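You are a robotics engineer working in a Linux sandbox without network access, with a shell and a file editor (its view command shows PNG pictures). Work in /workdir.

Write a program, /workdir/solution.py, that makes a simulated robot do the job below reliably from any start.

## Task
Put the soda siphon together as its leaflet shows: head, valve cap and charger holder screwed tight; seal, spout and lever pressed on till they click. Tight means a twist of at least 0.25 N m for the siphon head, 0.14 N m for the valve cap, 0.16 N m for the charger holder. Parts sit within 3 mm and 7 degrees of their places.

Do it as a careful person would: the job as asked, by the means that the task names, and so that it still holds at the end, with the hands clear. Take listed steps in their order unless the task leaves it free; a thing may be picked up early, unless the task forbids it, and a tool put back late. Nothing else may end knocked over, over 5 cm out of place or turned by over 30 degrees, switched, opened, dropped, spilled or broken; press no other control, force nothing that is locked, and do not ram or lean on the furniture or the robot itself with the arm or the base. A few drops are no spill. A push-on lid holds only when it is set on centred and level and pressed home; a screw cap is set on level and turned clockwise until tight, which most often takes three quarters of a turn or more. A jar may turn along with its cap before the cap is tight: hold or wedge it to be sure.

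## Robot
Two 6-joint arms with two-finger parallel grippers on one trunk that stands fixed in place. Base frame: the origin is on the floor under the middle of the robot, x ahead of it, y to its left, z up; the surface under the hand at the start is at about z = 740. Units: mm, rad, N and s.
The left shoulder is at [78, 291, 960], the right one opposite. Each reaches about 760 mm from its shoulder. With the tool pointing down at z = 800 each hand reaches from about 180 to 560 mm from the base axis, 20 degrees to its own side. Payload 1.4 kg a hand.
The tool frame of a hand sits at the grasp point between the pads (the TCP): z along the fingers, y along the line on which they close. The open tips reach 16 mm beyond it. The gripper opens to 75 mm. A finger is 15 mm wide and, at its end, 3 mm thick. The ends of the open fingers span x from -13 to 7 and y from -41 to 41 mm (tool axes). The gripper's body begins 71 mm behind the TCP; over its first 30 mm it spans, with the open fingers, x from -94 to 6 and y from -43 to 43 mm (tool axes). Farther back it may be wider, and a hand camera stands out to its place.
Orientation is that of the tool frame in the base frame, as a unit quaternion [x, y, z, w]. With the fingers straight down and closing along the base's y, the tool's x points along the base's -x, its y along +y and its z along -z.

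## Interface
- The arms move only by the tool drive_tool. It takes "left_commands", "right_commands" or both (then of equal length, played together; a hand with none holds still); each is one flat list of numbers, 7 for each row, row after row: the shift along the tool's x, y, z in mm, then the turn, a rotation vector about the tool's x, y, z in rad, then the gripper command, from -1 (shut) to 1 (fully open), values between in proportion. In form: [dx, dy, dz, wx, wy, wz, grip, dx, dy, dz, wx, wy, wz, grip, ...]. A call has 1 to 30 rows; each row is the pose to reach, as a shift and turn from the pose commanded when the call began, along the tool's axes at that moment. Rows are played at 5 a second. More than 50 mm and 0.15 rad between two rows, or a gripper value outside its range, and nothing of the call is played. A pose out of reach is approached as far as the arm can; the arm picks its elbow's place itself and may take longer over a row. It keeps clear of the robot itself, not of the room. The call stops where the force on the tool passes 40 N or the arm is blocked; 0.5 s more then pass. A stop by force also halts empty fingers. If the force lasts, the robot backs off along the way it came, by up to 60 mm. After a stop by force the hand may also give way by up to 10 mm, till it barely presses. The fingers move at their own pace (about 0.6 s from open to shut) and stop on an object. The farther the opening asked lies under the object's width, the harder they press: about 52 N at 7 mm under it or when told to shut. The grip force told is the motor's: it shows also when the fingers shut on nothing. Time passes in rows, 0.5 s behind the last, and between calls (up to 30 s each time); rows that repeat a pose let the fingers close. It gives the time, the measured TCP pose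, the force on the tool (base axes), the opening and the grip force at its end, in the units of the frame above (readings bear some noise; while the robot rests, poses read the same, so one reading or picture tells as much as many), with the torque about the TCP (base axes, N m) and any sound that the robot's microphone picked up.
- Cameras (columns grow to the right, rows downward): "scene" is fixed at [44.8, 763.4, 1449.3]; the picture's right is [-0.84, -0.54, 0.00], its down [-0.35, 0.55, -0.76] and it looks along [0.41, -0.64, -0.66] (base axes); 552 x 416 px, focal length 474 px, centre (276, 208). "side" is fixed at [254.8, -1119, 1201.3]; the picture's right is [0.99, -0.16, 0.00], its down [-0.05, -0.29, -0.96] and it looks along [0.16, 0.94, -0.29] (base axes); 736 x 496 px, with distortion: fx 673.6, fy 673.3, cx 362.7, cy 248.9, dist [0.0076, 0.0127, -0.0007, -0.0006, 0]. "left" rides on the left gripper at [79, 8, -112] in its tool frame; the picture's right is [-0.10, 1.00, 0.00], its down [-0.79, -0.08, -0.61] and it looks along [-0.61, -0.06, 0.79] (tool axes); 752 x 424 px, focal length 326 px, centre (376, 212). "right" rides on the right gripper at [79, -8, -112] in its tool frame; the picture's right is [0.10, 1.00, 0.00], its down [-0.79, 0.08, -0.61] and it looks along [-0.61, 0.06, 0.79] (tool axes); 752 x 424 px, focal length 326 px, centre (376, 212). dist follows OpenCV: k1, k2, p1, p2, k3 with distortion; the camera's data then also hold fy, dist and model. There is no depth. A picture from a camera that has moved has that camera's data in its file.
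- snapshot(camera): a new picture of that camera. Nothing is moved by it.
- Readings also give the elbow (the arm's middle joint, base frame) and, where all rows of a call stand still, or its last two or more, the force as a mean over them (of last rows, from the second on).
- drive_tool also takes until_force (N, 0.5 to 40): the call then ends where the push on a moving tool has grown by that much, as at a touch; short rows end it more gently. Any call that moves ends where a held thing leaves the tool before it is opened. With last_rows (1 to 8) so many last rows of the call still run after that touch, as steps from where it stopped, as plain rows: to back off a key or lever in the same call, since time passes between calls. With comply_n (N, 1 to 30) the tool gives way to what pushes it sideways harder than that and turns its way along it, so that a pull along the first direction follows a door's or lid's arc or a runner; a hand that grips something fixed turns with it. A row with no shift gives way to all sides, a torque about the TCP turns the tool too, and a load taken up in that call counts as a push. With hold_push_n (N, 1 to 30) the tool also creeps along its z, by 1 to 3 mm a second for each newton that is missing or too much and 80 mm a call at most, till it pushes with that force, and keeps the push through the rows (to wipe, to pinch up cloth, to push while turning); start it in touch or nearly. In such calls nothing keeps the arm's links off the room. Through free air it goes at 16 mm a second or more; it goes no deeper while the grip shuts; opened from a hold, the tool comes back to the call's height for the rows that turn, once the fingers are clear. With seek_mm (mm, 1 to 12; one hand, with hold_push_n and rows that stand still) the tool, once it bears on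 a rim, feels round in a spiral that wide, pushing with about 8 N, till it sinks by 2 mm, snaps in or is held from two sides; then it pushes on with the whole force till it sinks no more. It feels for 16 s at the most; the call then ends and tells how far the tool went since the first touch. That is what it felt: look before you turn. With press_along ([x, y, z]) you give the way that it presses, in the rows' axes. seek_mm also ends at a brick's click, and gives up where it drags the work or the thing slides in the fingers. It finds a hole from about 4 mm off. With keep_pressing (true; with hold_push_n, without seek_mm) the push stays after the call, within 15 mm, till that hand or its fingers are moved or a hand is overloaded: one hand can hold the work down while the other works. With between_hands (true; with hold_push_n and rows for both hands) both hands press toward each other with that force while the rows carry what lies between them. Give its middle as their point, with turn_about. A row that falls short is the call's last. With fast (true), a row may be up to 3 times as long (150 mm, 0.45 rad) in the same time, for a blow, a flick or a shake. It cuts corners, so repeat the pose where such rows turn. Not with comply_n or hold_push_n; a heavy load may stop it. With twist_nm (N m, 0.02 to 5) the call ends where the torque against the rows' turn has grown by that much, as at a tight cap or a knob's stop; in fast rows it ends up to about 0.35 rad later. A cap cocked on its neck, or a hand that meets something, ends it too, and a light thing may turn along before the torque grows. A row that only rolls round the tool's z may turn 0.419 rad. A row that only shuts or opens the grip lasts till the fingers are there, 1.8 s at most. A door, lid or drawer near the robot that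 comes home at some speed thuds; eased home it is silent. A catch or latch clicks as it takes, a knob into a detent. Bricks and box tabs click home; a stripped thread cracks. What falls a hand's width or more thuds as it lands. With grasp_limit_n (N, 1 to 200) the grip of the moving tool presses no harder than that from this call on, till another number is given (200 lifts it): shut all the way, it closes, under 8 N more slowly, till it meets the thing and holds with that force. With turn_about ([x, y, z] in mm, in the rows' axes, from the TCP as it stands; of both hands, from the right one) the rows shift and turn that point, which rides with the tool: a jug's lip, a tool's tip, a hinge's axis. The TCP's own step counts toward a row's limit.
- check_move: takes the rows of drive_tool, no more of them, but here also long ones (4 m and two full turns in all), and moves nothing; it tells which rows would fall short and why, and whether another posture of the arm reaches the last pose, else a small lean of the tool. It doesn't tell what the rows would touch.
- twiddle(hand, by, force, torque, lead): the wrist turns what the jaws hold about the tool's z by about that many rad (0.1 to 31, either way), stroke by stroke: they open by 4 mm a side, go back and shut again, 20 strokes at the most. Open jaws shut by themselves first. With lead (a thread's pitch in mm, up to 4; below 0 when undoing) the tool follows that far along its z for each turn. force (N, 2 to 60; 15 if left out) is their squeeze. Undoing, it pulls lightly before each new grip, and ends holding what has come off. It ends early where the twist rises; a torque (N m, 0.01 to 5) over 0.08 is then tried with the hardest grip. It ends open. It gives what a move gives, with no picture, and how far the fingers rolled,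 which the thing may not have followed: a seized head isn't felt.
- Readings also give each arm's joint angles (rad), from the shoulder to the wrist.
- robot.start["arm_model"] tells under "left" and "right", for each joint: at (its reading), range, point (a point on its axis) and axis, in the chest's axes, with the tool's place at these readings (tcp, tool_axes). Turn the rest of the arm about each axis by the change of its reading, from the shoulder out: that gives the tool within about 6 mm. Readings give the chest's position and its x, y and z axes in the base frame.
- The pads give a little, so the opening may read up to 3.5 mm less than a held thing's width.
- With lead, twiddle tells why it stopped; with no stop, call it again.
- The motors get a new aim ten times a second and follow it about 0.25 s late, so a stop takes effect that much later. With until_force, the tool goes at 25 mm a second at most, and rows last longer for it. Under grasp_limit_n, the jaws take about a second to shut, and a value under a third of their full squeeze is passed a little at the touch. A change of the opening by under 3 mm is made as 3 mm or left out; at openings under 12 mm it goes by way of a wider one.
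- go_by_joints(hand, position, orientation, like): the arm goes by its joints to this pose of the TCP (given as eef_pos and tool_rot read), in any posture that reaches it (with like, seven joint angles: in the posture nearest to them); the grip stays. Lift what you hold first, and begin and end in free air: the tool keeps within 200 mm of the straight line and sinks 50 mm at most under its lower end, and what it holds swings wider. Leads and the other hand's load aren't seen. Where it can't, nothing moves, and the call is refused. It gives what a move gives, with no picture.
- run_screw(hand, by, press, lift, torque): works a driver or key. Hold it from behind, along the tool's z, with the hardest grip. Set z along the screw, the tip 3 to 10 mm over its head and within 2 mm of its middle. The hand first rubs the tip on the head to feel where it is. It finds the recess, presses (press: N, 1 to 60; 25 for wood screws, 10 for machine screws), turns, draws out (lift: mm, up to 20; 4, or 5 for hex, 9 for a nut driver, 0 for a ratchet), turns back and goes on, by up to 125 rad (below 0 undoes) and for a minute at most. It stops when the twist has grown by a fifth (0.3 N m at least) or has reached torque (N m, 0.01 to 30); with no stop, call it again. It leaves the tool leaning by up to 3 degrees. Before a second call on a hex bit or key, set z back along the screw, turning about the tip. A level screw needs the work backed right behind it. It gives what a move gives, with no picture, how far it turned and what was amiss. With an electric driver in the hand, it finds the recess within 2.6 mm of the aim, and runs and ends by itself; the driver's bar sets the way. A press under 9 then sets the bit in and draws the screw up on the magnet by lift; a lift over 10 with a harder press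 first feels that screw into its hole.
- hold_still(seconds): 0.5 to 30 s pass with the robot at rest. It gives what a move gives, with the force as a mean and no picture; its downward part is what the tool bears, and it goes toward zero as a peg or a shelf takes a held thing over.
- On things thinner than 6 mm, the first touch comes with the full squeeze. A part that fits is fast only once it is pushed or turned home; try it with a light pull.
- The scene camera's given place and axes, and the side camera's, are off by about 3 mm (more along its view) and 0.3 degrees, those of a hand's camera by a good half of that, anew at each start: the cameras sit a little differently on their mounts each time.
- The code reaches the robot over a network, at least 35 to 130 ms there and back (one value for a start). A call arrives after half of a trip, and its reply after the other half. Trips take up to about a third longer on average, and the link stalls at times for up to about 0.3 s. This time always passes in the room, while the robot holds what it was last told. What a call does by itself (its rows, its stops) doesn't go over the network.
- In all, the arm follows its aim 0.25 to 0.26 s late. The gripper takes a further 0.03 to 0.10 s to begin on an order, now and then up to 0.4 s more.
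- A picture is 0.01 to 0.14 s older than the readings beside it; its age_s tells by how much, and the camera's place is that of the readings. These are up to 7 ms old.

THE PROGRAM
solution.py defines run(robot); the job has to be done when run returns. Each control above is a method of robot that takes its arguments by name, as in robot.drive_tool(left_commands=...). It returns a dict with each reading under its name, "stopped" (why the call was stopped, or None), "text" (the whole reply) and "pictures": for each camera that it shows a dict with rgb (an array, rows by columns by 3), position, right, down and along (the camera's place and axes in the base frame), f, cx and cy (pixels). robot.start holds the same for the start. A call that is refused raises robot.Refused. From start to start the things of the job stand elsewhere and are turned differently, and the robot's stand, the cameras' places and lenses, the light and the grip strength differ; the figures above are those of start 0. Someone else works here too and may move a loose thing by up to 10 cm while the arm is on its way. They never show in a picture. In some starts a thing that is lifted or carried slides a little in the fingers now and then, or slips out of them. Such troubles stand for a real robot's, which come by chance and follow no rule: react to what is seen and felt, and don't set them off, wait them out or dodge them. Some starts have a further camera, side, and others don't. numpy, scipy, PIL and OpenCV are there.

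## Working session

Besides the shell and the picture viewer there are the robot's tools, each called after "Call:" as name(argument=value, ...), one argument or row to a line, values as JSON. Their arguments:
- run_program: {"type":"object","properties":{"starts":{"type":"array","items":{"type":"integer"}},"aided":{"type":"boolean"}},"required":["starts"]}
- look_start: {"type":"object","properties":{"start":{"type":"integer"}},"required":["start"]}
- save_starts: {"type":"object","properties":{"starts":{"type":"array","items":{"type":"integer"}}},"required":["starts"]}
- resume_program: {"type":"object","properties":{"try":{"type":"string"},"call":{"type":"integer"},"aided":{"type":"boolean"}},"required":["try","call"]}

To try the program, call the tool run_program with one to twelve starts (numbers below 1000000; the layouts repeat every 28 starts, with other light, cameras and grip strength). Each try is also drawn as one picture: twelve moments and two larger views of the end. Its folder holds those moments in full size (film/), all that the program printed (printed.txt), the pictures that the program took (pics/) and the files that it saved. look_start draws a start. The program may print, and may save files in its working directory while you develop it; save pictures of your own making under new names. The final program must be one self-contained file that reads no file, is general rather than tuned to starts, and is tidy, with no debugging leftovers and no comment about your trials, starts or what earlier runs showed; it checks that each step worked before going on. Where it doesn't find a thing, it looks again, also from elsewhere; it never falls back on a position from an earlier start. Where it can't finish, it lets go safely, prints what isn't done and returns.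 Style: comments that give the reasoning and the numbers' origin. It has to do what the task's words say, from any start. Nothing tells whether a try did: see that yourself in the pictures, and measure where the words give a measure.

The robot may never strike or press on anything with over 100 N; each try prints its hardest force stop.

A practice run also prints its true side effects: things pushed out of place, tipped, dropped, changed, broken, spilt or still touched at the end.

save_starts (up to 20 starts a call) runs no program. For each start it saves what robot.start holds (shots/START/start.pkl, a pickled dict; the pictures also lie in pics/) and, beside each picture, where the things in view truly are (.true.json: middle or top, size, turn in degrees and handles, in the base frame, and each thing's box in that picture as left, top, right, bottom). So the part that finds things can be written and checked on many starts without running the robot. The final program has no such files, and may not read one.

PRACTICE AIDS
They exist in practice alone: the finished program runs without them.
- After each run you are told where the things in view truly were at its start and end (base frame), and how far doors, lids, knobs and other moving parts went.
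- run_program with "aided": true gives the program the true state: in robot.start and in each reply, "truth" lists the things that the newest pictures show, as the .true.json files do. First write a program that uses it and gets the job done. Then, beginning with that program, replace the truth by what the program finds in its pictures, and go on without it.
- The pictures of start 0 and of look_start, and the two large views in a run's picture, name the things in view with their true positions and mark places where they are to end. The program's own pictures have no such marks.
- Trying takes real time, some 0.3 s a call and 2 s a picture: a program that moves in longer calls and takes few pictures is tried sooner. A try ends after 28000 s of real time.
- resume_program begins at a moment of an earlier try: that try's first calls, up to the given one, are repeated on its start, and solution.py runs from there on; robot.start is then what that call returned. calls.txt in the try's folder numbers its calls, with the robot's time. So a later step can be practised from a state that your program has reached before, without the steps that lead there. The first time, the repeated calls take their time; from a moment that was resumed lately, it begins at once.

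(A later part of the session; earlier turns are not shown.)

```bash
cd /workdir && cat src/h_plans.py
```

```text
# ---------------------------------------------------------------------------
# Where each part goes, and how to hold it on the way
# ---------------------------------------------------------------------------

@dataclass
class Seat:
    parent: str
    T: np.ndarray  # the fitted part's pose on its parent
    entry: float  # how far above that it first meets anything
    rim: float = -99.0  # the height on the fitted part that fingers have to stay above
    loose: float = 0.0  # how far above its place it stands till it is screwed or pressed home
    droop: float = 5.0  # and by how many degrees it may lean till then

    @property
    def mouth(self):
        """The height above its place at which a part enters its bore, or else meets its pin or thread."""
        return self.rim if self.rim > 0 else self.entry


SEATS = {
    "collar": Seat("bottle", shift(z=157.8), 27.2),
    "sleeve": Seat("bottle", shift(z=129), 56, 56),
    "riser": Seat("bottle", shift(z=15.8), 172.3, 172.3),
    "gasket": Seat("bottle", shift(z=191.2), 5, -2, 2, 9),
    "head": Seat("bottle", shift(z=171), 28, loose=9),
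    "piston": Seat("head", shift(z=40), 22, 22),
    "spring": Seat("head", shift(z=47.5), 28, 14.5),
    "cap": Seat("head", shift(z=52), 12, loose=4.5),
    "spout": Seat("head", pose(SPOUT_PIN) @ shift(z=40) @ turn("z", 180), 11.5, 0, 3, 12),
    "seal": Seat("head", pose(INLET) @ shift(z=40), 9.5, 8.7, 3, 9),
    "charger": Seat("head", pose(INLET) @ shift(z=40), 9.7),
    "holder": Seat("head", pose(INLET) @ shift(z=40), 64, loose=6),
    "lever": Seat("head", pose(LEVER_PIN) @ shift(z=40) @ turn("z", -90), 11.5, 0, 3, 12),
}


@dataclass
class Hold:
    """A place where a part can be gripped."""
    frame: np.ndarray  # on the part, midway between the pads; they close along its y
    width: float
    round: bool = True  # whether they may as well close along any other line square to its z
    cost: float = 0.0


HOLDS = {
    "bottle": [Hold(shift(z=175), 35.2)],
    "collar": [Hold(shift(z=6), 56), Hold(shift(z=9), 56, cost=0.5)],
    "sleeve": [Hold(shift(z=57.4), 34.8), Hold(shift(z=46), 24.6, cost=1)],
    "riser": [Hold(shift(z=173.8), 31.6), Hold(shift(z=148), 8, cost=1)],
    "gasket": [Hold(shift(z=5), 34), Hold(shift(z=7), 34, cost=0.5)],
    "head": [Hold(shift(z=52), 22.4), Hold(shift(z=12), 46.4, cost=6)],
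    "piston": [Hold(shift(z=31), 4.8), Hold(shift(z=17), 4.8, cost=1)],
    "spring": [Hold(shift(z=12.5), 11.4), Hold(shift(z=15), 11.4)],
    "cap": [Hold(shift(z=9), 32)],
    "spout": [Hold(shift(z=10), 15.4)],
    "seal": [Hold(shift(z=9), 19), Hold(shift(z=10), 19, cost=0.7), Hold(shift(z=11.7), 19, cost=3)],
    "charger": [Hold(shift(z=46), 17.6), Hold(shift(z=53), 17.6, cost=0.5)],
    "holder": [Hold(shift(z=48), 29.6)],
    "lever": [Hold(shift(z=38), 15.8), Hold(shift(z=20), 15.8), Hold(shift(62, 0, 40.6) @ turn("x", 90), 6.4, False, 1)],
}

PLAY = 7.0  # between each open finger and the part
BACK = 45.0  # the straight approach to a grasp
HOVER = 10.0  # above a part's entry, where the way through free air ends
SPINS = ROUND | {"head"}  # these may be set down turned any way about their own axis


@dataclass
class Grasp:
    hand: str
    T: np.ndarray  # the tool's pose on the part
    hold: Hold
    cost: float = 0.0

    @property
    def opening(self):
        return min(self.hold.width + 2 * PLAY, OPEN)


@dataclass
class Family:
    """Grasps between which a held part changes by no more than a spin that doesn't matter."""
    hold: Hold
    cost: float
    poses: np.ndarray


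@functools.cache
def families(name):
    """All grasps in which the fingers meet a part only where they should."""
    found, (heights, backs, thick) = [], np.array(FINGER_SECTIONS[::-1]).T
    for hold, lean, depth in itertools.product(HOLDS[name], range(-170, 181, 10), (9, 6, 3.5)):
        poses = (hold.frame @ spins(10 if hold.round else 180) @ turn("y", -lean) @ DOWN @ shift(-1, 0, depth - 16))
        tried = poses[:1] if name in ROUND else poses
        x, y, z = np.moveaxis((SHAPES[name].skin - tried[:, None, :3, 3]) @ tried[:, :3, :3], -1, 0)
        between = (x < 7) & (z < 17) & (x > np.interp(z, heights, backs) - 1)
        out = np.abs(y) - hold.width / 2
        bad = (between & (out > 0.5) & (out < PLAY + np.interp(z, heights, thick) + 3)) | ((z < -60) & (x < 15) & (x > -105))
        poses = poses[np.broadcast_to(~bad.any(axis=1), len(poses))]
        found += [Family(hold, hold.cost + (9 - depth) / 5, group)
                  for group in ([poses] if name in SPINS else poses[:, None]) if len(group)]
    return found


def strain(q, margin=0.05):
    """The cost of postures so near a limit of the arm."""
    spare = leeway(q)
    return np.where(spare < margin, np.inf, 25 * np.maximum(0.35 - spare, 0) ** 2)


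def crowding(clearance, margin=2.5):
    return np.inf if clearance < margin else (NEAR - clearance) ** 2 / 60


def cheapest(costs, further, tries, most=np.inf):
    """The least sum of a cost and a further one that is slow to reckon, and its index; None if all are infinite.

    It gives up after so many tries once something will do, else after the most.
    """
    best, chosen = np.inf, None
    for count, index in enumerate(np.argsort(costs)):
        if costs[index] >= best or count >= (most if chosen is None else tries):
            break
        cost = costs[index] + further(index)
        if cost < best:
            best, chosen = cost, index
    return best, chosen


def release_height(name, T, width):
    """How far above its seat a part has to be let go, so that the fingers stay off the rim."""
    points = apply(T, hand_points("left", round(width), False)[0])
    tips = points[np.linalg.norm(points[:, :2], axis=1) < 22, 2].min(initial=999)
    return max(SEATS[name].rim + 1 - tips, SEATS[name].loose)


class Station:
    """A pose in which a part is taken or left, with what that costs in each of some families of grasps.

    A subclass tells which poses the tool passes through there, and what else speaks against a grasp.
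    A plan keeps full margins; once the part is in hand, a small share of them has to do.
    """

    def __init__(self, planner, rooms, name, T, kinds, share=1.0):
        self.planner, self.rooms, self.name, self.T, self.kinds, self.known = planner, rooms, name, T, kinds, {}
        self.share, self.around = share, planner.bodies(name, *SIDE)
        self.starts = np.cumsum([0] + [len(family.poses) for family in kinds])
        self.poses = np.concatenate([family.poses for family in kinds])
        bias = self.bias() + np.repeat(planner.whim(len(kinds)), np.diff(self.starts))
        fine, self.costs = np.isfinite(bias), {hand: bias.copy() for hand in rooms}
        way = self.way(fine)
        for hand, costs in self.costs.items():
            costs[fine] += strain(planner.posture(hand, way), 0.07 * share - 0.02).max(axis=0, initial=0)
            for lean in self.leans:
                costs[fine] += 1.5 * (leeway(planner.posture(hand, way[[0, -1]] @ lean)).min(axis=0) < 0.02)
        self.rough = np.array([np.minimum.reduceat(costs, self.starts[:-1]) for costs in self.costs.values()])

    def least(self, extra=0.0):
        """The cost of the best grasp of all, given extra costs by hand and family."""
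        hands, count = list(self.rooms), len(self.kinds)
        return cheapest((self.rough + extra + [family.cost for family in self.kinds]).ravel(), lambda index: (
            self.best(hands[index // count], index % count)[0] - self.rough.flat[index]), 8, 500)[0]

    def hidden(self, hand, T):
        """Whether something else stands between the hand's camera and its fingertips, which would then work blindly."""
        eye, tips = apply(T @ shift(z=-18), camera_mount(hand)[:3, 3]), apply(T, (0, 0, 8))
        return cast(self.around, eye, unit(tips - eye)[None])[0][0] < math.dist(eye, tips) - 15

    def best(self, hand, kind):
        """The cost and the tool's pose on the part for the best of a family, the things around allowed for."""
        def further(index):
            clearance = NEAR
            for T in self.way([self.starts[kind] + index])[:, 0]:
                opening = min(self.kinds[kind].hold.width + 2 * self.play, OPEN)
                clearance = min(clearance, self.rooms[hand].clearance(T, self.planner.posture(hand, T), opening))
                if clearance < 2.5 * self.share:
                    break
            cost = crowding(clearance, 2.5 * self.share)
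            return cost if np.isinf(cost) else cost + 4 * self.hidden(hand, self.T @ self.poses[self.starts[kind] + index])

        if (hand, kind) not in self.known:
            cost, index = cheapest(self.costs[hand][self.starts[kind]:self.starts[kind + 1]], further, 4)
            self.known[hand, kind] = cost, None if index is None else self.kinds[kind].poses[index]
        return self.known[hand, kind]


class OnTable(Station):
    play, leans = PLAY, ()

    def bias(self):
        """Best are fingers that point down and close on a level line."""
        tools = self.T @ self.poses
        slant, down = np.abs(tools[:, 2, 1]), -tools[:, 2, 2]
        tips = tools[:, 2] @ (6, 0, 16, 1)
        fine = (down > 0.25 * self.share) & (slant < 0.7 - 0.1 * self.share) & (tips > TABLE + 0.7 * self.share)
        return np.where(fine, 3 * slant + 2 * (1 - down), np.inf)

    def way(self, which):
        tools = self.T @ self.poses[which]
        return np.array([tools, tools @ shift(z=-BACK / 2), tools @ shift(z=-BACK), shift(z=25) @ tools])


class OnSeat(Station):
    # The hand has to make up for its own errors, and for a part that pivots between the pads.
    play, leans = 3.0, [turn(axis, side * degrees) for axis, degrees in zip("xyyz", (5, 6, 12, 5)) for side in (-1, 1)]

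    def bias(self):
        self.low = np.repeat([release_height(self.name, family.poses[0], family.hold.width) for family in self.kinds],
                             np.diff(self.starts))
        # The part has to be well inside its seat's mouth before it is let go.
        seat = SEATS[self.name]
        limit = max(seat.mouth - 1.5 - min(seat.mouth / 5, 3) * self.share, seat.loose)
        return np.where(self.low <= limit, self.low / 15, np.inf)

    def way(self, which):
        tools, entry = self.T @ self.poses[which], SEATS[self.name].entry
        low = tools.copy()
        low[:, 2, 3] += self.low[which] + 3
        return np.array([low, low @ shift(z=-15), low @ shift(z=-35), shift(z=entry / 2 + HOVER) @ tools,
                         shift(z=entry + HOVER) @ tools])


def rough_transfer(start, end):
    """Hands by families: the cost of taking a part from one station to another, the things around left aside."""
    return start.rough + end.rough + [family.cost for family in start.kinds]


def transfer(start, end):
    """The best grasp that takes a part from one station to another, or None."""
    hands, count = list(start.rooms), len(start.kinds)

    def further(index):
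        row, kind = divmod(index, count)
        there = end.best(hands[row], kind)[0] - end.rough[row, kind]
        return there if np.isinf(there) else there + start.best(hands[row], kind)[0] - start.rough[row, kind]

    cost, index = cheapest(rough_transfer(start, end).ravel(), further, 30, 500)
    if index is not None:
        hand, kind = hands[index // count], index % count
        return Grasp(hand, start.best(hand, kind)[1], start.kinds[kind].hold, cost)


class Planner(Arms):
    def __init__(self, robot):
        super().__init__(robot)
        self.setbacks = 0

    def whim(self, count):
        """Costs by chance, which grow with each setback in a step, so that what failed isn't just repeated."""
        return 0.5 * max(self.setbacks - 1, 0) * self.chance.random(count)

    def seat(self, name):
        return self.pose(SEATS[name].parent) @ SEATS[name].T

    def height(self, name):
        """How far a part is above its seat."""
        return (inv(self.seat(name)) @ self.pose(name))[2, 3]

    def astray(self, name):
        """The way sideways that would centre a part on its seat. One that goes into a bore counts at its mouth."""
        level = max(SEATS[name].rim - self.height(name), 0)
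        return (apply(self.seat(name), (0, 0, level + self.height(name))) - apply(self.pose(name), (0, 0, level)))[:2]

    def over_seat(self, name):
        return name in SEATS and np.linalg.norm(self.astray(name)) < 15

    def rooms(self, *but):
        """What each arm has to keep clear of while the other is parked."""
        return {hand: Room(self, hand, OTHER[hand], *but) for hand in SIDE}

    def free_spots(self, name):
        """Places on bare table with room for a thing, well apart, the best first."""
        free = cKDTree(np.vstack([apply(self.pose(other), SHAPES[other].skin)[:, :2]
                                  for other in self.things() if other != name])).query(PLACES)[0]
        radius = 45 if name == "bottle" else SHAPES[name].radius
        costs = np.maximum(65 + radius - free, 0) ** 2 / 900
        costs += np.linalg.norm((PLACES - (320 if name == "bottle" else 390, 0)) * (1, 0.8), axis=2) / 40
        if name == "bottle":
            # Up at the head, the fingers can point down only within 385 mm of a shoulder. The other hand has to watch.
            near, far = np.sort([np.linalg.norm(PLACES - shoulder(hand)[:2], axis=2) for hand in SIDE], axis=0)
            costs += np.maximum(near - 370, 0) / 15 + np.maximum(far - 600, 0) / 30
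        costs[(np.minimum(free, depth_within(self.vacant)) < radius + 15) | (PLACES[..., 0] < 250)] = np.inf
        while np.isfinite(costs).any():
            spot = PLACES.reshape(-1, 2)[costs.argmin()]
            costs[np.linalg.norm(PLACES - spot, axis=2) < 90] = np.inf
            yield spot

    def plan(self, name, share=1.0, roll=0, good=6):
        """The grasp in which to lift a part, and the station to set it down at first if no good grasp also fits it.

        With a roll, the hand comes at the part askew by so many degrees, and the closing pads tilt it to suit.
        """
        rooms, kinds = self.rooms(), families(name)
        askew = [Family(family.hold, family.cost, family.poses @ turn("z", roll)) for family in kinds]
        here = OnTable(self, rooms, name, self.pose(name), askew, share)
        seat = OnSeat(self, rooms, name, self.seat(name), kinds, share)
        direct = transfer(here, seat)
        if direct and direct.cost < good:
            return direct, None
        stops = [OnTable(self, rooms, name, resting(name, rest, *spot, degrees), kinds)
                 for spot in itertools.islice(self.free_spots(name), 5) for rest in SETTLED[name]
                 for degrees in bearings(rest, 30, name in SPINS)]

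        def further(index):
            with self.supposing(name, stops[index].T):
                stops[index].rooms = self.rooms()
            legs = transfer(here, stops[index]), transfer(stops[index], seat)
            return sum(leg.cost if leg else np.inf for leg in legs) - rough[index]

        rough = np.array([rough_transfer(here, stop).min() + rough_transfer(stop, seat).min() for stop in stops])
        cost, index = cheapest(rough, further, 6, 30)
        # Setting a part down on the way has to be worth it.
        if index is None or (direct and direct.cost < cost / 2 + 3):
            return direct, None
        return transfer(here, stops[index]), stops[index]

    def low_way(self, hand, goal, shun):
        """Tool poses that take the bottle to a goal low over the table, and round other things as far as it shuns them.

        It is tall and heavy: should it slip, it stays upright only if it lands flat and from a small height.
        """
        start, places, tops = self.pose(hand), PLACES.reshape(-1, 2), 30.0 * (depth_within(self.vacant) < 45).ravel()
        for name in set(self.things()) - {"bottle"}:
            near = cKDTree(apply(self.pose(name), SHAPES[name].skin)[:, :2]).query(places)[0] < 45 + 15
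            tops[near] = np.maximum(tops[near], highest(name, self.pose(name)) - TABLE)
        grid, ends = cKDTree(places), np.array([(T @ self.local["bottle"])[:3, 3] for T in (start, goal)])
        (first, last), far = grid.query(ends[:, :2])[1], np.linalg.norm(places - shoulder(hand)[:2], axis=1)
        costs = 1 + shun * (4 * (tops > 0) + tops / 8) + np.abs(far - np.clip(far, *sorted(far[[first, last]]))) / 8
        steps = grid.sparse_distance_matrix(grid, 1.5 * CELL).multiply(costs)
        path, before = [first], dijkstra(steps, indices=last, return_predecessors=True)[1]
        while path[-1] != last:
            path.append(before[path[-1]])
        # It rises before it comes to a thing, and the grid's corners are rounded.
        feet = np.c_[places[path], TABLE + 20 + maximum_filter1d(tops[path], 5)]
        feet = np.vstack([ends[0], uniform_filter1d(feet, 5, axis=0, mode="nearest"), ends[1]])
        poses = [pose(foot, blend(start, goal, k / (len(feet) - 1)) @ self.local["bottle"]) @ inv(self.local["bottle"])
                 for k, foot in enumerate(feet)]
        room, postures = Room(self, hand), self.posture(hand, np.array(poses))
        clear = all(room.clearance(T, q, self.opening[hand]) > 5 for T, q in zip(poses, postures))
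        return poses if clear and leeway(postures).min() > 0 else None

    def view(self, hand, spot, radius, across, drop=0):
        """Takes a hand's camera to see a spot well, at a wide angle to other lines of sight; tells whether it could."""
        # A large thing is seen from farther off, and one on the table also from higher up, clear of its neighbours.
        low = spot[2] < TABLE + 60
        others, wide, steepness = self.bodies(*SIDE), max(radius - 35, 0) / 3 + 6 * low, 55 if low else 30
        worker = gripper(OTHER[hand], shift(z=-min(drop, 12)) @ self.pose(OTHER[hand]), self.opening[OTHER[hand]])
        leaflet = [body for body in others if body[0] is SHAPES["leaflet"]]
        targets = spot + np.mgrid[-1:2, -1:2, -1:2].reshape(3, -1).T * (radius / 2, radius / 2, 5)
        # The spot is put in the upper half of the picture, which the fingers leave free.
        fars, holds = zip(*[(far, shift(z=-far) @ turn("z", roll) @ turn("x", -up) @ turn("y", aside)
                             @ inv(camera_mount(hand))) for far in np.array((150, 190, 240, 310)) + 9 * wide
                            for roll in range(0, 360, 30) for aside, up in ((0, 14), (-20, 12), (20, 12))])
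        poses, costs = [], []
        for around, down in itertools.product(range(0, 360, 15), (12, 22, 35, 50, 65)):
            sight = turn("z", around) @ turn("y", 90 + down)
            eye = spot - 200 * sight[:3, 2]
            rays, lengths = unit(targets - eye), np.linalg.norm(targets - eye, axis=1)
            hidden = (cast(others, eye, rays)[0] < lengths - 2 * radius) | (cast(worker, eye, rays)[0] < lengths)
            printed = np.isfinite(cast(leaflet, eye, rays)[0])  # print behind a thing may pass for its edges
            cost = 5 * hidden.mean() + printed.mean() + abs(down - steepness) / (30 if low else 50)
            cost += sum(2.5 * (unit(line[:2]) @ unit(sight[:2, 2])) ** 2 for line in across)
            poses.extend(pose(spot) @ sight @ holds)
            costs.extend(cost + np.array(fars) / 80)
        room, postures = Room(self, hand, drop=drop), self.posture(hand, np.array(poses))

        def further(index):
            clearance = room.clearance(poses[index], postures[index], OPEN, True) - wide
            return np.inf if clearance < 18 else max(35 - clearance, 0) / 20

        costs = costs + strain(postures, 0.1) + self.whim(len(costs))
        for _ in range(4):
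            if (index := cheapest(costs, further, 200, 1000)[1]) is None:
                break
            try:
                self.travel(hand, poses[index], OPEN, (20, 20))
                return True
            except NoWay:
                costs[np.abs(postures - postures[index]).max(axis=1) < 0.6] = np.inf
        return False
```

```bash
cd /workdir && cat src/i_skills.py
```

```text
# ---------------------------------------------------------------------------
# Looking, picking up and setting down
# ---------------------------------------------------------------------------

# These six views of each hand cover the table in reach, and their turns show the wrist's errors.
SURVEY = [(290, 190, 1010, 0, -2), (380, 220, 1030, 0, 14), (470, 220, 1050, 0, 30), (400, 90, 1000, 80, 0),
          (430, 330, 1000, -80, 0), (330, 300, 995, 90, -12)]
SQUEEZE = {"riser": 20, "gasket": 10, "seal": 4, "spring": 10}  # N; thin plastic, rubber and the spring would give


class Hands(Planner):
    def __init__(self, robot):
        super().__init__(robot)
        self.held = dict.fromkeys(SIDE)  # the Hold that each hand grips
        self.as_picked = None  # how the last thing lay in the hand when it had just been lifted
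        self.set_on = set()  # parts that were last let go on their seats
        self.presumed = set()  # those of them that weren't seen there, but nowhere else either

    def load(self, hand):
        return next((name for name in self.things() if self.parent[name] == hand), None)

    def look(self, hands, *wanted):
        """Takes pictures and learns from all in them. Tells which things were seen in place and which missed."""
        pictures, seen = [self.snap(hand) for hand in hands], {}
        on_head = [name for name in wanted if self.parent[name] == "head"]
        for name in set(on_head) - SPINS:
            if min(self.grip.values()) > 0:  # shut fingers hold it still, and would pass for its edges
                self.loosen(name, sigmas(0.1, (1.5, 1.5, 3)))
                self.find_swing(name, pictures)
        # A fit of the spring in its tower would take the tower's edges for its own.
        sunk = {"spring"} & {name for name in on_head if self.height(name) < 9}
        for picture in pictures:
            for name, there in self.see(picture, set(wanted) - sunk).items():
                seen[name] = there or seen.get(name, False)
        if sunk or ("spring" in on_head and not seen.get("spring")):
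            seen["spring"] = self.find_spring(pictures)
        return seen

    def miss(self, name):
        self.strayed.add(name)
        return Trouble(f"the {name} isn't where it was")

    def need(self, *names):
        if lost := self.strayed.intersection(names):
            raise Lost(f"the {lost.pop()} has yet to be found")

    def park(self, hand):
        goal = aimed(hand, *PARKED)
        if np.linalg.norm(gap(self.pose(hand), goal)[:3]) > 30:
            self.travel(hand, goal)

    def survey(self):
        """Pictures of the whole table. Every survey after the first takes them from a little elsewhere."""
        pictures, aside = [], np.array([40, 60, 15, 25, 5]) * bool(self.support)
        for hand in SIDE:
            self.park(hand)
        for hand in [hand for hand in SIDE if not self.held[hand]]:
            for view in SURVEY:
                goal = aimed(hand, *(view + aside * self.chance.uniform(-1, 1, 5)))
                q = self.posture(hand, goal)
                if leeway(q) > 0 and Room(self, hand).clearance(goal, q, OPEN, True) > 20:
                    self.travel(hand, goal, OPEN)
                    pictures.append(self.snap(hand))
                    self.see_fingers(pictures[-1])
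                    self.see(pictures[-1], [])
            self.park(hand)
        return pictures

    def close_views(self, hand, spot, radius):
        """Goes on to each of two views of a spot that lie at a wide angle."""
        across = []
        self.park(OTHER[hand])
        for _ in range(2):
            if self.view(hand, spot, radius, across):
                yield
                across = [spot - self.pose(hand + " eye")[:3, 3]]

    def free_hand(self, spot):
        hand = "left" if spot[1] > 0 else "right"
        return OTHER[hand] if self.held[hand] else hand

    def inspect(self, name):
        """Seeks a thing in close pictures of where it was thought to be. Its neighbours may have strayed with it."""
        self.strayed.add(name)
        spot, pictures, seen = apply(self.pose(name), SHAPES[name].middle), [], []
        hand, stack = self.free_hand(spot), name in self.parent.values()
        near = [other for other in self.placed() if other in SEATS and not self.parent[other]
                and math.dist(spot, apply(self.pose(other), SHAPES[other].middle)) < 150]
        for _ in self.close_views(hand, spot + 40 * stack * UP, SHAPES[name].radius):
            pictures.append(self.snap(hand))
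            seen.append(self.see(pictures[-1], near))
        if pictures and stack:
            self.find_siphon(pictures)
        elif pictures:
            self.find(pictures, [name], spot)
        self.strayed.update(other for other in near if {each.get(other) for each in seen} - {None} == {False})

    def seek(self, name):
        """Looks for a thing where it last was, then all over the table. What shows but faintly gets a close look."""
        if name in self.parent:
            self.inspect(name)
        if name in self.strayed and name not in self.parent.values():
            self.find(self.survey(), [name])
            if name not in self.strayed and self.support[name] < 0.6:
                self.inspect(name)
        if name in self.strayed:
            if name not in self.set_on:
                raise Lost(f"the {name} is nowhere to be seen")
            self.expect(name, 1)
            self.strayed.remove(name)
            self.presumed.add(name)

    def expect(self, name, doubt):
        """Takes a part to be on its seat, for want of better knowledge."""
        seat = SEATS[name]
        spread = sigmas((1, 1, 1 + seat.loose / 2), 2) * doubt
        self.add(name, seat.parent, seat.T @ shift(z=seat.loose / 2), np.diag(spread ** 2))
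        self.set_on.add(name)

    def lose(self, name):
        """Notes that a part has left the fingers: into its seat if it was over that, else somewhere on the table."""
        self.held[self.parent[name]] = None
        if self.over_seat(name):
            self.expect(name, 2.5)
        else:
            T = resting(name, RESTS[name][0], *self.pose(name)[:2, 3], 0)
            self.add(name, None, T, resting_spread(name, T, 5, 5))
            self.strayed.add(name)

    def begin(self):
        """Finds all things on the table."""
        for hand in SIDE:
            x, y, z = self.read[hand][:3, 3]
            if z < 985 and self.floor > TABLE:
                self.slide(hand, pose((min(x, 400), y, 990), self.read[hand]))
        if self.floor > TABLE:
            pictures = self.survey()
            # The boldest things set the cameras right. The leaflet comes next, as its print may pass for a small part.
            self.find(pictures, list(CUES)[:7])
            if "bottle" in self.strayed:
                raise Lost("the bottle is nowhere to be seen")
            self.find_leaflet(pictures)
            self.find_table(pictures)
            self.find(pictures)
            self.floor = TABLE
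        for name in SEATS:
            if name in self.strayed or self.support[name] < 0.5 or not usual(name, self.pose(name)):
                self.seek(name)
                self.support[name] = 1

    def close_in(self, name, hand, T, opening, stops):
        """Brings a hand to the pose T on a thing, looking anew when it is so many mm from there."""
        anchors = {name} | ({"head"} if self.parent[name] == "head" else set())
        for back in stops:
            self.slide(hand, self.pose(name) @ T @ shift(z=-back))
            self.unsettle(name, 1 + back / 12)
            seen = self.look([hand], *anchors)
            if {seen[anchor] for anchor in anchors if anchor in seen} == {False}:
                raise self.miss(self.root(name))
            if self.grip[hand] != opening:
                self.fingers(hand, opening)
        goal = self.pose(name) @ T
        self.slide(hand, goal, 8)
        if self.settle(hand, goal, 0.8) > 3 + self.setbacks:
            self.withdraw(hand, 18)
            self.strayed.add(self.root(name))
            raise Trouble(f"something is in the way at the {name}")

    def squeeze(self, name, hand, width, force):
        self.fingers(hand, 0, grasp_limit_n=force)
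        if not self.grips(hand, width):
            raise self.miss(self.root(name))

    def grips(self, hand, width):
        """Whether the fingers have stopped on something so wide. The pads give by up to 3.5 mm."""
        return max(width - 5, 0.6) < self.opening[hand] < width + 3

    def pick(self, name, grasp):
        hand, lift, base = grasp.hand, 25, self.parent[name]
        if base:
            lift = max(SEATS[name].entry + HOVER - self.height(name), 5)
        self.park(OTHER[hand])
        self.presumed.discard(name)
        near = self.pose(name) @ grasp.T @ shift(z=-BACK)
        roomy = Room(self, hand).clearance(near, self.posture(hand, near), OPEN) > 8
        self.travel(hand, near, OPEN if roomy else grasp.opening)
        self.close_in(name, hand, grasp.T, grasp.opening, (BACK, 18))
        self.squeeze(name, hand, grasp.hold.width, SQUEEZE.get(name, 200))
        # The pads centre the part between them and set its sides along them.
        pads = pose(apply(self.pose(name), grasp.hold.frame[:3, 3]), self.pose(hand))
        T, off = inv(pads) @ self.pose(name), apply(inv(self.pose(hand)), pads[:3, 3])[1]
        axis, spread = (T @ grasp.hold.frame)[:3, 2], sigmas((0.5, 0.2, 0.5), (0.5, 1.5, 0.5))
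        if abs(axis[1]) > 0.14:
            T, spread = pose(R=swing(axis, axis * (1, 0, 1))) @ T, 4 * spread
        self.hang(name, hand, pads @ shift(y=-off) @ T, pads, (1, 0, 1, 1, 1, 1), spread)
        self.held[hand] = grasp.hold
        self.set_on.discard(name)
        if base and angle((T := self.pose(name))[:3, 2], UP) < 20:  # it would jam if it were drawn out leaning
            self.slide(hand, pose(T[:3, 3], swing(T[:3, 2], UP) @ T[:3, :3]) @ inv(self.local[name]), 4)
        goal = shift(z=lift) @ self.pose(hand)
        self.slide(hand, goal, 8)
        self.settle(hand, goal, 6)  # a load makes the wrist sag
        self.look([hand], name)
        self.as_picked = self.local[name]

    def aim(self, kind, name, T):
        """The pose, spun as suits the arm, in which to leave a held part at a station; None if there is none."""
        hand, grasp = self.parent[name], inv(self.local[name])
        free = name in ROUND or (name in SPINS and T[2, 2] > 0.99)
        family = Family(self.held[hand], 0, spins(10 if free else 360) @ grasp)
        station = kind(self, {hand: Room(self, hand, OTHER[hand])}, name, T, [family], 0.2)
        station.costs[hand] += np.abs(self.posture(hand, T @ family.poses) - self.q[hand]).max(axis=1) / 5
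        _, best = station.best(hand, 0)
        return None if best is None else T @ best @ inv(grasp)

    def let_go(self, name, parent, T, spread, play):
        hand = self.parent[name]
        self.fingers(hand, self.held[hand].width + 2 * play)
        self.add(name, parent, inv(self.pose(parent)) @ T, spread)
        self.held[hand] = None

    def set_down(self, name, T=None):
        """Puts a held thing on the table: at a pose if that can be done, else wherever it can."""
        # Where the fingers reach below it, it has to be let go a little above the table.
        anywhere = (shift(z=lift) @ resting(name, rest, *spot, degrees) for lift in (0, 3, 8, 18)
                    for rest in RESTS[name] for spot in itertools.islice(self.free_spots(name), 5)
                    for degrees in bearings(rest, 30, name in SPINS))
        aims = (self.aim(OnTable, name, T) for T in itertools.chain([] if T is None else [T], anywhere))
        hand, T = self.parent[name], next((T for T in aims if T is not None), None)
        if T is None:
            raise Trouble(f"the {name} can't be set down")
        self.park(OTHER[hand])
        above = shift(z=25) @ T @ inv(self.local[name])
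        ways = (self.low_way(hand, above, shun) for shun in (1, 0.25, 0) if name == "bottle")
        if poses := next(filter(None, ways), None):
            self.thread(hand, poses, 22)
        else:
            self.travel(hand, above)
        self.unsettle(name)
        self.look([hand], name)
        self.slide(hand, shift(z=4) @ T @ inv(self.local[name]), 8)
        self.step(hand, (lowest(name, T) - 1 - lowest(name, self.pose(name))) * UP, 1.5)
        off = gap(T, self.pose(name))[:3]
        if np.linalg.norm(off) > 15 or lowest(name, self.pose(name)) > lowest(name, T) + 7:
            self.vacant &= np.linalg.norm(PLACES - T[:2, 3], axis=2) > 30
            self.step(hand, 30 * UP)
            raise Trouble(f"the {name} doesn't come down on the table")
        T = shift(*off[:2], TABLE - lowest(name, T)) @ T
        self.let_go(name, None, T, resting_spread(name, T, 4, 4), PLAY)
        self.withdraw(hand, BACK)
        self.loosen(hand, sigmas(2, 0.3))
        if not self.look([hand], name).get(name):
            self.seek(name)

    def hemming(self, spot):
        """The cost of the parts that would be hard to take, each in its turn, if the siphon were built at a spot."""
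        cost = 0
        with contextlib.ExitStack() as stack:
            stack.enter_context(self.supposing("bottle", shift(*spot, TABLE)))
            for name in SEATS:
                cost += np.clip(OnTable(self, self.rooms(), name, self.pose(name), families(name)).least() - 6, 0, 15)
                stack.enter_context(self.supposing(name, self.seat(name)))
        return cost

    def move_bottle(self):
        """Stands the bottle where both arms can work on it, and it is in the way of as little as may be."""
        if self.parent["bottle"]:
            return self.set_down("bottle")
        self.need("bottle")
        rooms, kinds, spots = self.rooms(), families("bottle"), list(itertools.islice(self.free_spots("bottle"), 6))
        here, *stations = [OnTable(self, rooms, "bottle", T, kinds)
                           for T in [self.pose("bottle")] + [shift(*spot, TABLE) for spot in spots]]
        stays = [math.dist(spot, here.T[:2, 3]) < 25 for spot in spots]
        _, index = cheapest(2 * np.arange(len(spots)), lambda k: (
            self.hemming(spots[k]) if stays[k] or transfer(here, stations[k]) else np.inf), 6)
        if index is not None and not stays[index]:
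            self.pick("bottle", transfer(here, stations[index]))
            self.set_down("bottle", stations[index].T)

    def draw_in(self, name):
        """Draws a low part to where it can be taken, with the shut fingertips on its middle or in its hole.

        With the camera rolled to the side, they reach some 40 mm farther than any grasp. They steepen on the way,
        so that the palm passes over what stands nearer.
        """
        start, over = self.pose(name), apply(self.pose(name), SHAPES[name].middle) + 50 * UP
        hand, sunk = self.free_hand(over), SHAPES[name].cast(start, over, -UP[None])[0][0]
        tip = pose((*over[:2], max(over[2] - sunk, TABLE + 5))) @ turn("z", heading(over - shoulder(hand)))
        tools = np.array([[tip @ turn("z", yaw) @ turn("y", steeper - lean) @ DOWN @ turn("z", roll) @ shift(z=-16)
                           for yaw in range(-20, 21, 10) for lean in range(30, 61, 5) for roll in (-90, -70, 70, 90)]
                          for steeper in (0, 6, 12)])
        room, options = Room(self, hand, name, OTHER[hand]), []
        for far, veer in itertools.product((40, 70), range(-60, 61, 20)):
            shifts = np.array([pose(-far * share * (tip @ turn("z", veer))[:3, 0]) for share in (0, 0.5, 1)])
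            ways = np.array([tools[0] @ shift(z=-BACK), *shifts[:, None] @ tools])
            postures = self.posture(hand, ways)
            cost, index = cheapest(strain(postures).max(axis=0) + self.whim(ways.shape[1]), lambda k: crowding(min(
                room.clearance(T, q, 1) for T, q in zip(ways[:, k], postures[:, k]))), 20)
            if index is not None and min(room.tree.query(apply(T @ start, SHAPES[name].skin))[0].min() for T in shifts[1:]) > 5:
                taking = OnTable(self, self.rooms(name), name, shifts[-1] @ start, families(name)).least()
                options.append((cost + min(taking, 15 + abs(veer) / 20), shifts[-1], ways[:, index]))
        if not options:
            raise Trouble(f"the {name} is out of reach")
        _, drawn, (near, first, _, last) = min(options, key=lambda option: option[0])
        self.park(OTHER[hand])
        self.travel(hand, near, 1)
        self.close_in(name, hand, inv(start) @ first, 1, (BACK, 18))
        self.slide(hand, last @ inv(first) @ self.pose(hand), 5)
        self.slide(hand, shift(z=25) @ self.pose(hand))
        self.local[name] = drawn @ self.local[name]
        self.seek(name)

    def fetch(self, name):
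        """Takes a part in hand so that it can be fitted, by way of the table if need be."""
        for good in (6, 12, 99):
            tall = highest(name, self.pose(name)) > TABLE + 40
            ways = [(1, 0), (0.45, 0)] + ([(0.45, 25), (0.45, -25)] if tall else [])
            plans = (self.plan(name, *way, good) for way in ways)
            grasp, stop = next((plan for plan in plans if plan[0]), (None, None))
            if grasp:
                self.pick(name, grasp)
                if stop is None:
                    return
                self.set_down(name, stop.T)
            elif self.setbacks and not tall:
                self.draw_in(name)
            else:
                self.strayed.add(name)  # it may not lie quite as it seemed to
                raise Trouble(f"there is no way to take the {name}")
        raise Trouble(f"the {name} doesn't come to lie as it should")


# ---------------------------------------------------------------------------
# Fitting the parts
# ---------------------------------------------------------------------------

class Fitter(Hands):
    def __init__(self, robot):
        super().__init__(robot)
        self.seated, self.done = set(), []  # parts that are on their seats, and those that need nothing more
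        self.wound = self.firm = 0  # since a part was set on: the degrees it was screwed, and the firm twists it got

    def tool_for(self, name, height, aside=(0, 0, 0), spun=None):
        """The tool's pose that has the held part above its seat."""
        seat = self.seat(name)
        if name in SPINS:
            seat = seat @ turn("z", heading((inv(seat) @ (self.pose(name) if spun is None else spun))[:3, 0]))
        return pose(aside) @ seat @ shift(z=height) @ inv(self.local[name])

    def watch(self, hand, spot, drop, anew=False):
        """Brings the other hand's camera to see a spot from the side, leaving this hand room to go down."""
        other = OTHER[hand]
        lines = [spot - self.pose(each + " eye")[:3, 3] for each in [hand] + [other, other] * anew]
        self.view(other, spot, 12, lines, drop)

    def carry(self, name):
        """Takes a held part to just above its entry, with the other hand watching."""
        hand, entry, T = self.parent[name], SEATS[name].entry, self.aim(OnSeat, name, self.seat(name))
        if T is None:
            self.set_down(name)
            raise Trouble(f"the {name} can't be fitted as it was held")
        self.park(OTHER[hand])
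        self.travel(hand, self.tool_for(name, entry + HOVER + 3, spun=T))
        self.watch(hand, apply(T, (0, 0, entry + 3)), self.height(name))

    def sight(self, name, doubt):
        """Looks with both cameras at a held part and its seat, which may both have moved; tells whether the part shows."""
        hand, base = self.parent[name], SEATS[name].parent
        pictures = [self.snap(hand), self.snap(OTHER[hand])]
        for share in (doubt, 3, 6):
            self.unsettle(name, share)
            self.unsettle(base, share / 2)
            seen = [self.see(picture, (name, base)) for picture in pictures]
            part, seat = ({each.get(thing) for each in seen} - {None} for thing in (name, base))
            if False not in part and seat != {False}:
                break
        # The pads are 10 mm wide, so a fit that has the part's axis farther than that from them has gone astray.
        if np.hypot(*apply(inv(self.local[name] @ self.held[hand].frame), (1, 0, 11))[:2]) > 12:
            self.add(name, hand, self.as_picked, np.diag(sigmas(1.5, 3) ** 2))
            self.loosen(hand, sigmas(3, 0.5))
            raise Trouble(f"the {name} was mistaken for something else")
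        if seat == {False}:
            raise self.miss("bottle")
        if part == {False} or angle(self.pose(name)[:3, 2], UP) > 12:
            raise Trouble(f"the {name} has turned in the fingers")
        return True in part

    def lower(self, name, goal, aside):
        """Lowers a held part towards a height above its seat; tells whether it got there.

        The arm is a spring of 1 to 3 N/mm, so a part that is caught shows as a lag behind the command, as a force,
        or by being pushed aside. Short steps keep all that small: 2 N sideways would tip the bottle.
        """
        hand, entry, lag, forces = self.parent[name], SEATS[name].entry, -1.0, []  # friction takes up the first mm
        while (now := self.height(name)) > goal + 0.6:
            way = self.astray(name) + aside[:2]
            if np.linalg.norm(way) > 2.5 and len(forces) > 1 and now < entry + 1:
                return False
            down = 1.5 if now > entry - 4 or now < goal + 3 or lag > 1 else 8 if goal + 16 < now < entry - 16 else 2.5
            if entry + 1 < now < entry + 3.5 and np.linalg.norm(way) > 0.7 and len(forces) < 5:
                down = 0.5  # it waits above the rim till it is centred
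            reply = self.step(hand, (*np.clip(0.7 * way, -1.2, 1.2) * (lag < 1), -down), max(down / 3, 1.6))
            lag = max(0.8 * lag + down - (now - self.height(name)), 0)
            forces.append(reply[hand + "_ft_force"][2])
            if lag > 2.3 or (len(forces) > 2 and forces[-1] > np.median(forces[:-1]) + 4):
                return False
        return True

    def insert(self, name):
        """Pecks at a seat till the part goes in as far as the fingers allow.

        The closest fits have 0.4 mm of play, and both the pictures and each move are off by about as much. So a
        part that is caught is lifted and tried again close by, in a widening pattern and with other views of it.
        """
        hand, seat = self.parent[name], SEATS[name]
        level, shows = seat.entry, self.sight(name, 1.5)
        self.slide(hand, self.tool_for(name, level + HOVER), 6)
        for peck in range(16):
            if peck % 4 == 3 or not shows:
                self.slide(hand, self.tool_for(name, seat.entry + HOVER), 6)
                self.watch(hand, apply(self.seat(name), (0, 0, seat.entry + 3)), self.height(name), True)
                level = seat.entry
            aside = 0.17 * math.sqrt(peck) * turn("z", 137.5 * peck)[:3, 0]
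            self.slide(hand, self.tool_for(name, level + 4.5, aside), 4)
            shows = self.sight(name, 0.6 if peck else 0.3)
            if not shows and level == seat.entry:
                continue
            self.slide(hand, self.tool_for(name, level + 4, aside), 4)
            goal = release_height(name, inv(self.local[name]), self.held[hand].width)
            # A part that is deep in a bore may as well drop the last bit.
            enough = min(goal + max(seat.rim / 14, 2), seat.mouth - 1)
            if self.lower(name, goal, aside) or self.height(name) < enough:
                # A light part may have been pushed up between the pads instead.
                self.sight(name, 1)
                if self.height(name) < enough and np.linalg.norm(self.astray(name)) < 2.7:
                    return
            self.step(hand, 4 * UP, 2)
            level, shows = min(self.height(name) + 8, seat.entry), True
        raise Trouble(f"the {name} doesn't go in")

    def proud(self, name):
        """How far above its seat a part stands that has been set on but not yet fastened."""
        return 0 if name in CLICKS and self.clicked else SEATS[name].loose

    def release(self, name):
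        """Lets a part go in its seat, and checks that it stays there."""
        hand = self.parent[name]
        T = self.tool_for(name, self.proud(name)) @ self.local[name]
        # A spout or lever droops by 6 degrees on its pin, and may swing on it.
        spread = sigmas((0.7, 0.7, 2), (1.5, 1.5, 3) if name in SPINS else (2, 5, 0))
        wide = min(self.held[hand].width + 2 * PLAY, OPEN)
        roomy = Room(self, hand).clearance(self.pose(hand), self.q[hand], wide) > 4
        self.let_go(name, SEATS[name].parent, T, np.diag(spread ** 2), PLAY if roomy else 3)
        self.set_on.add(name)
        self.wound = self.firm = 0
        self.withdraw(hand, 35)
        self.check(name, [hand, OTHER[hand]])

    def sits(self, name, hands):
        """Whether a part is seen to be set on as it should, or is hidden in its seat."""
        def looks():
            if hands:
                yield hands
                self.loosen(name, sigmas((1.5, 1.5, 5), 5))
                yield hands
            spot = apply(self.seat(name), (0, 0, SEATS[name].entry))
            hand = self.free_hand(spot)
            for _ in self.close_views(hand, spot, 15):
                yield [hand]

        shown = False
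        for cameras in looks():
            seen = self.look(cameras, name, SEATS[name].parent).get(name)
            shown, off = seen or (shown and seen is None), inv(self.seat(name)) @ self.pose(name)
            # A part on its way home is no worse off than one that has just been set on.
            if ((seen is not False or name in self.presumed) and np.abs(off[:2, 3]).max() < 2.7
                    and -2.7 < off[2, 3] < self.proud(name) + 2.7 and angle(off[:3, 2], UP) < SEATS[name].droop):
                self.seated.add(name)
                return True
        self.seated.discard(name)
        if not shown:
            self.strayed.add(name)
        return False

    def check(self, name, hands):
        if not self.sits(name, hands):
            raise Trouble(f"the {name} doesn't sit as it should")
```

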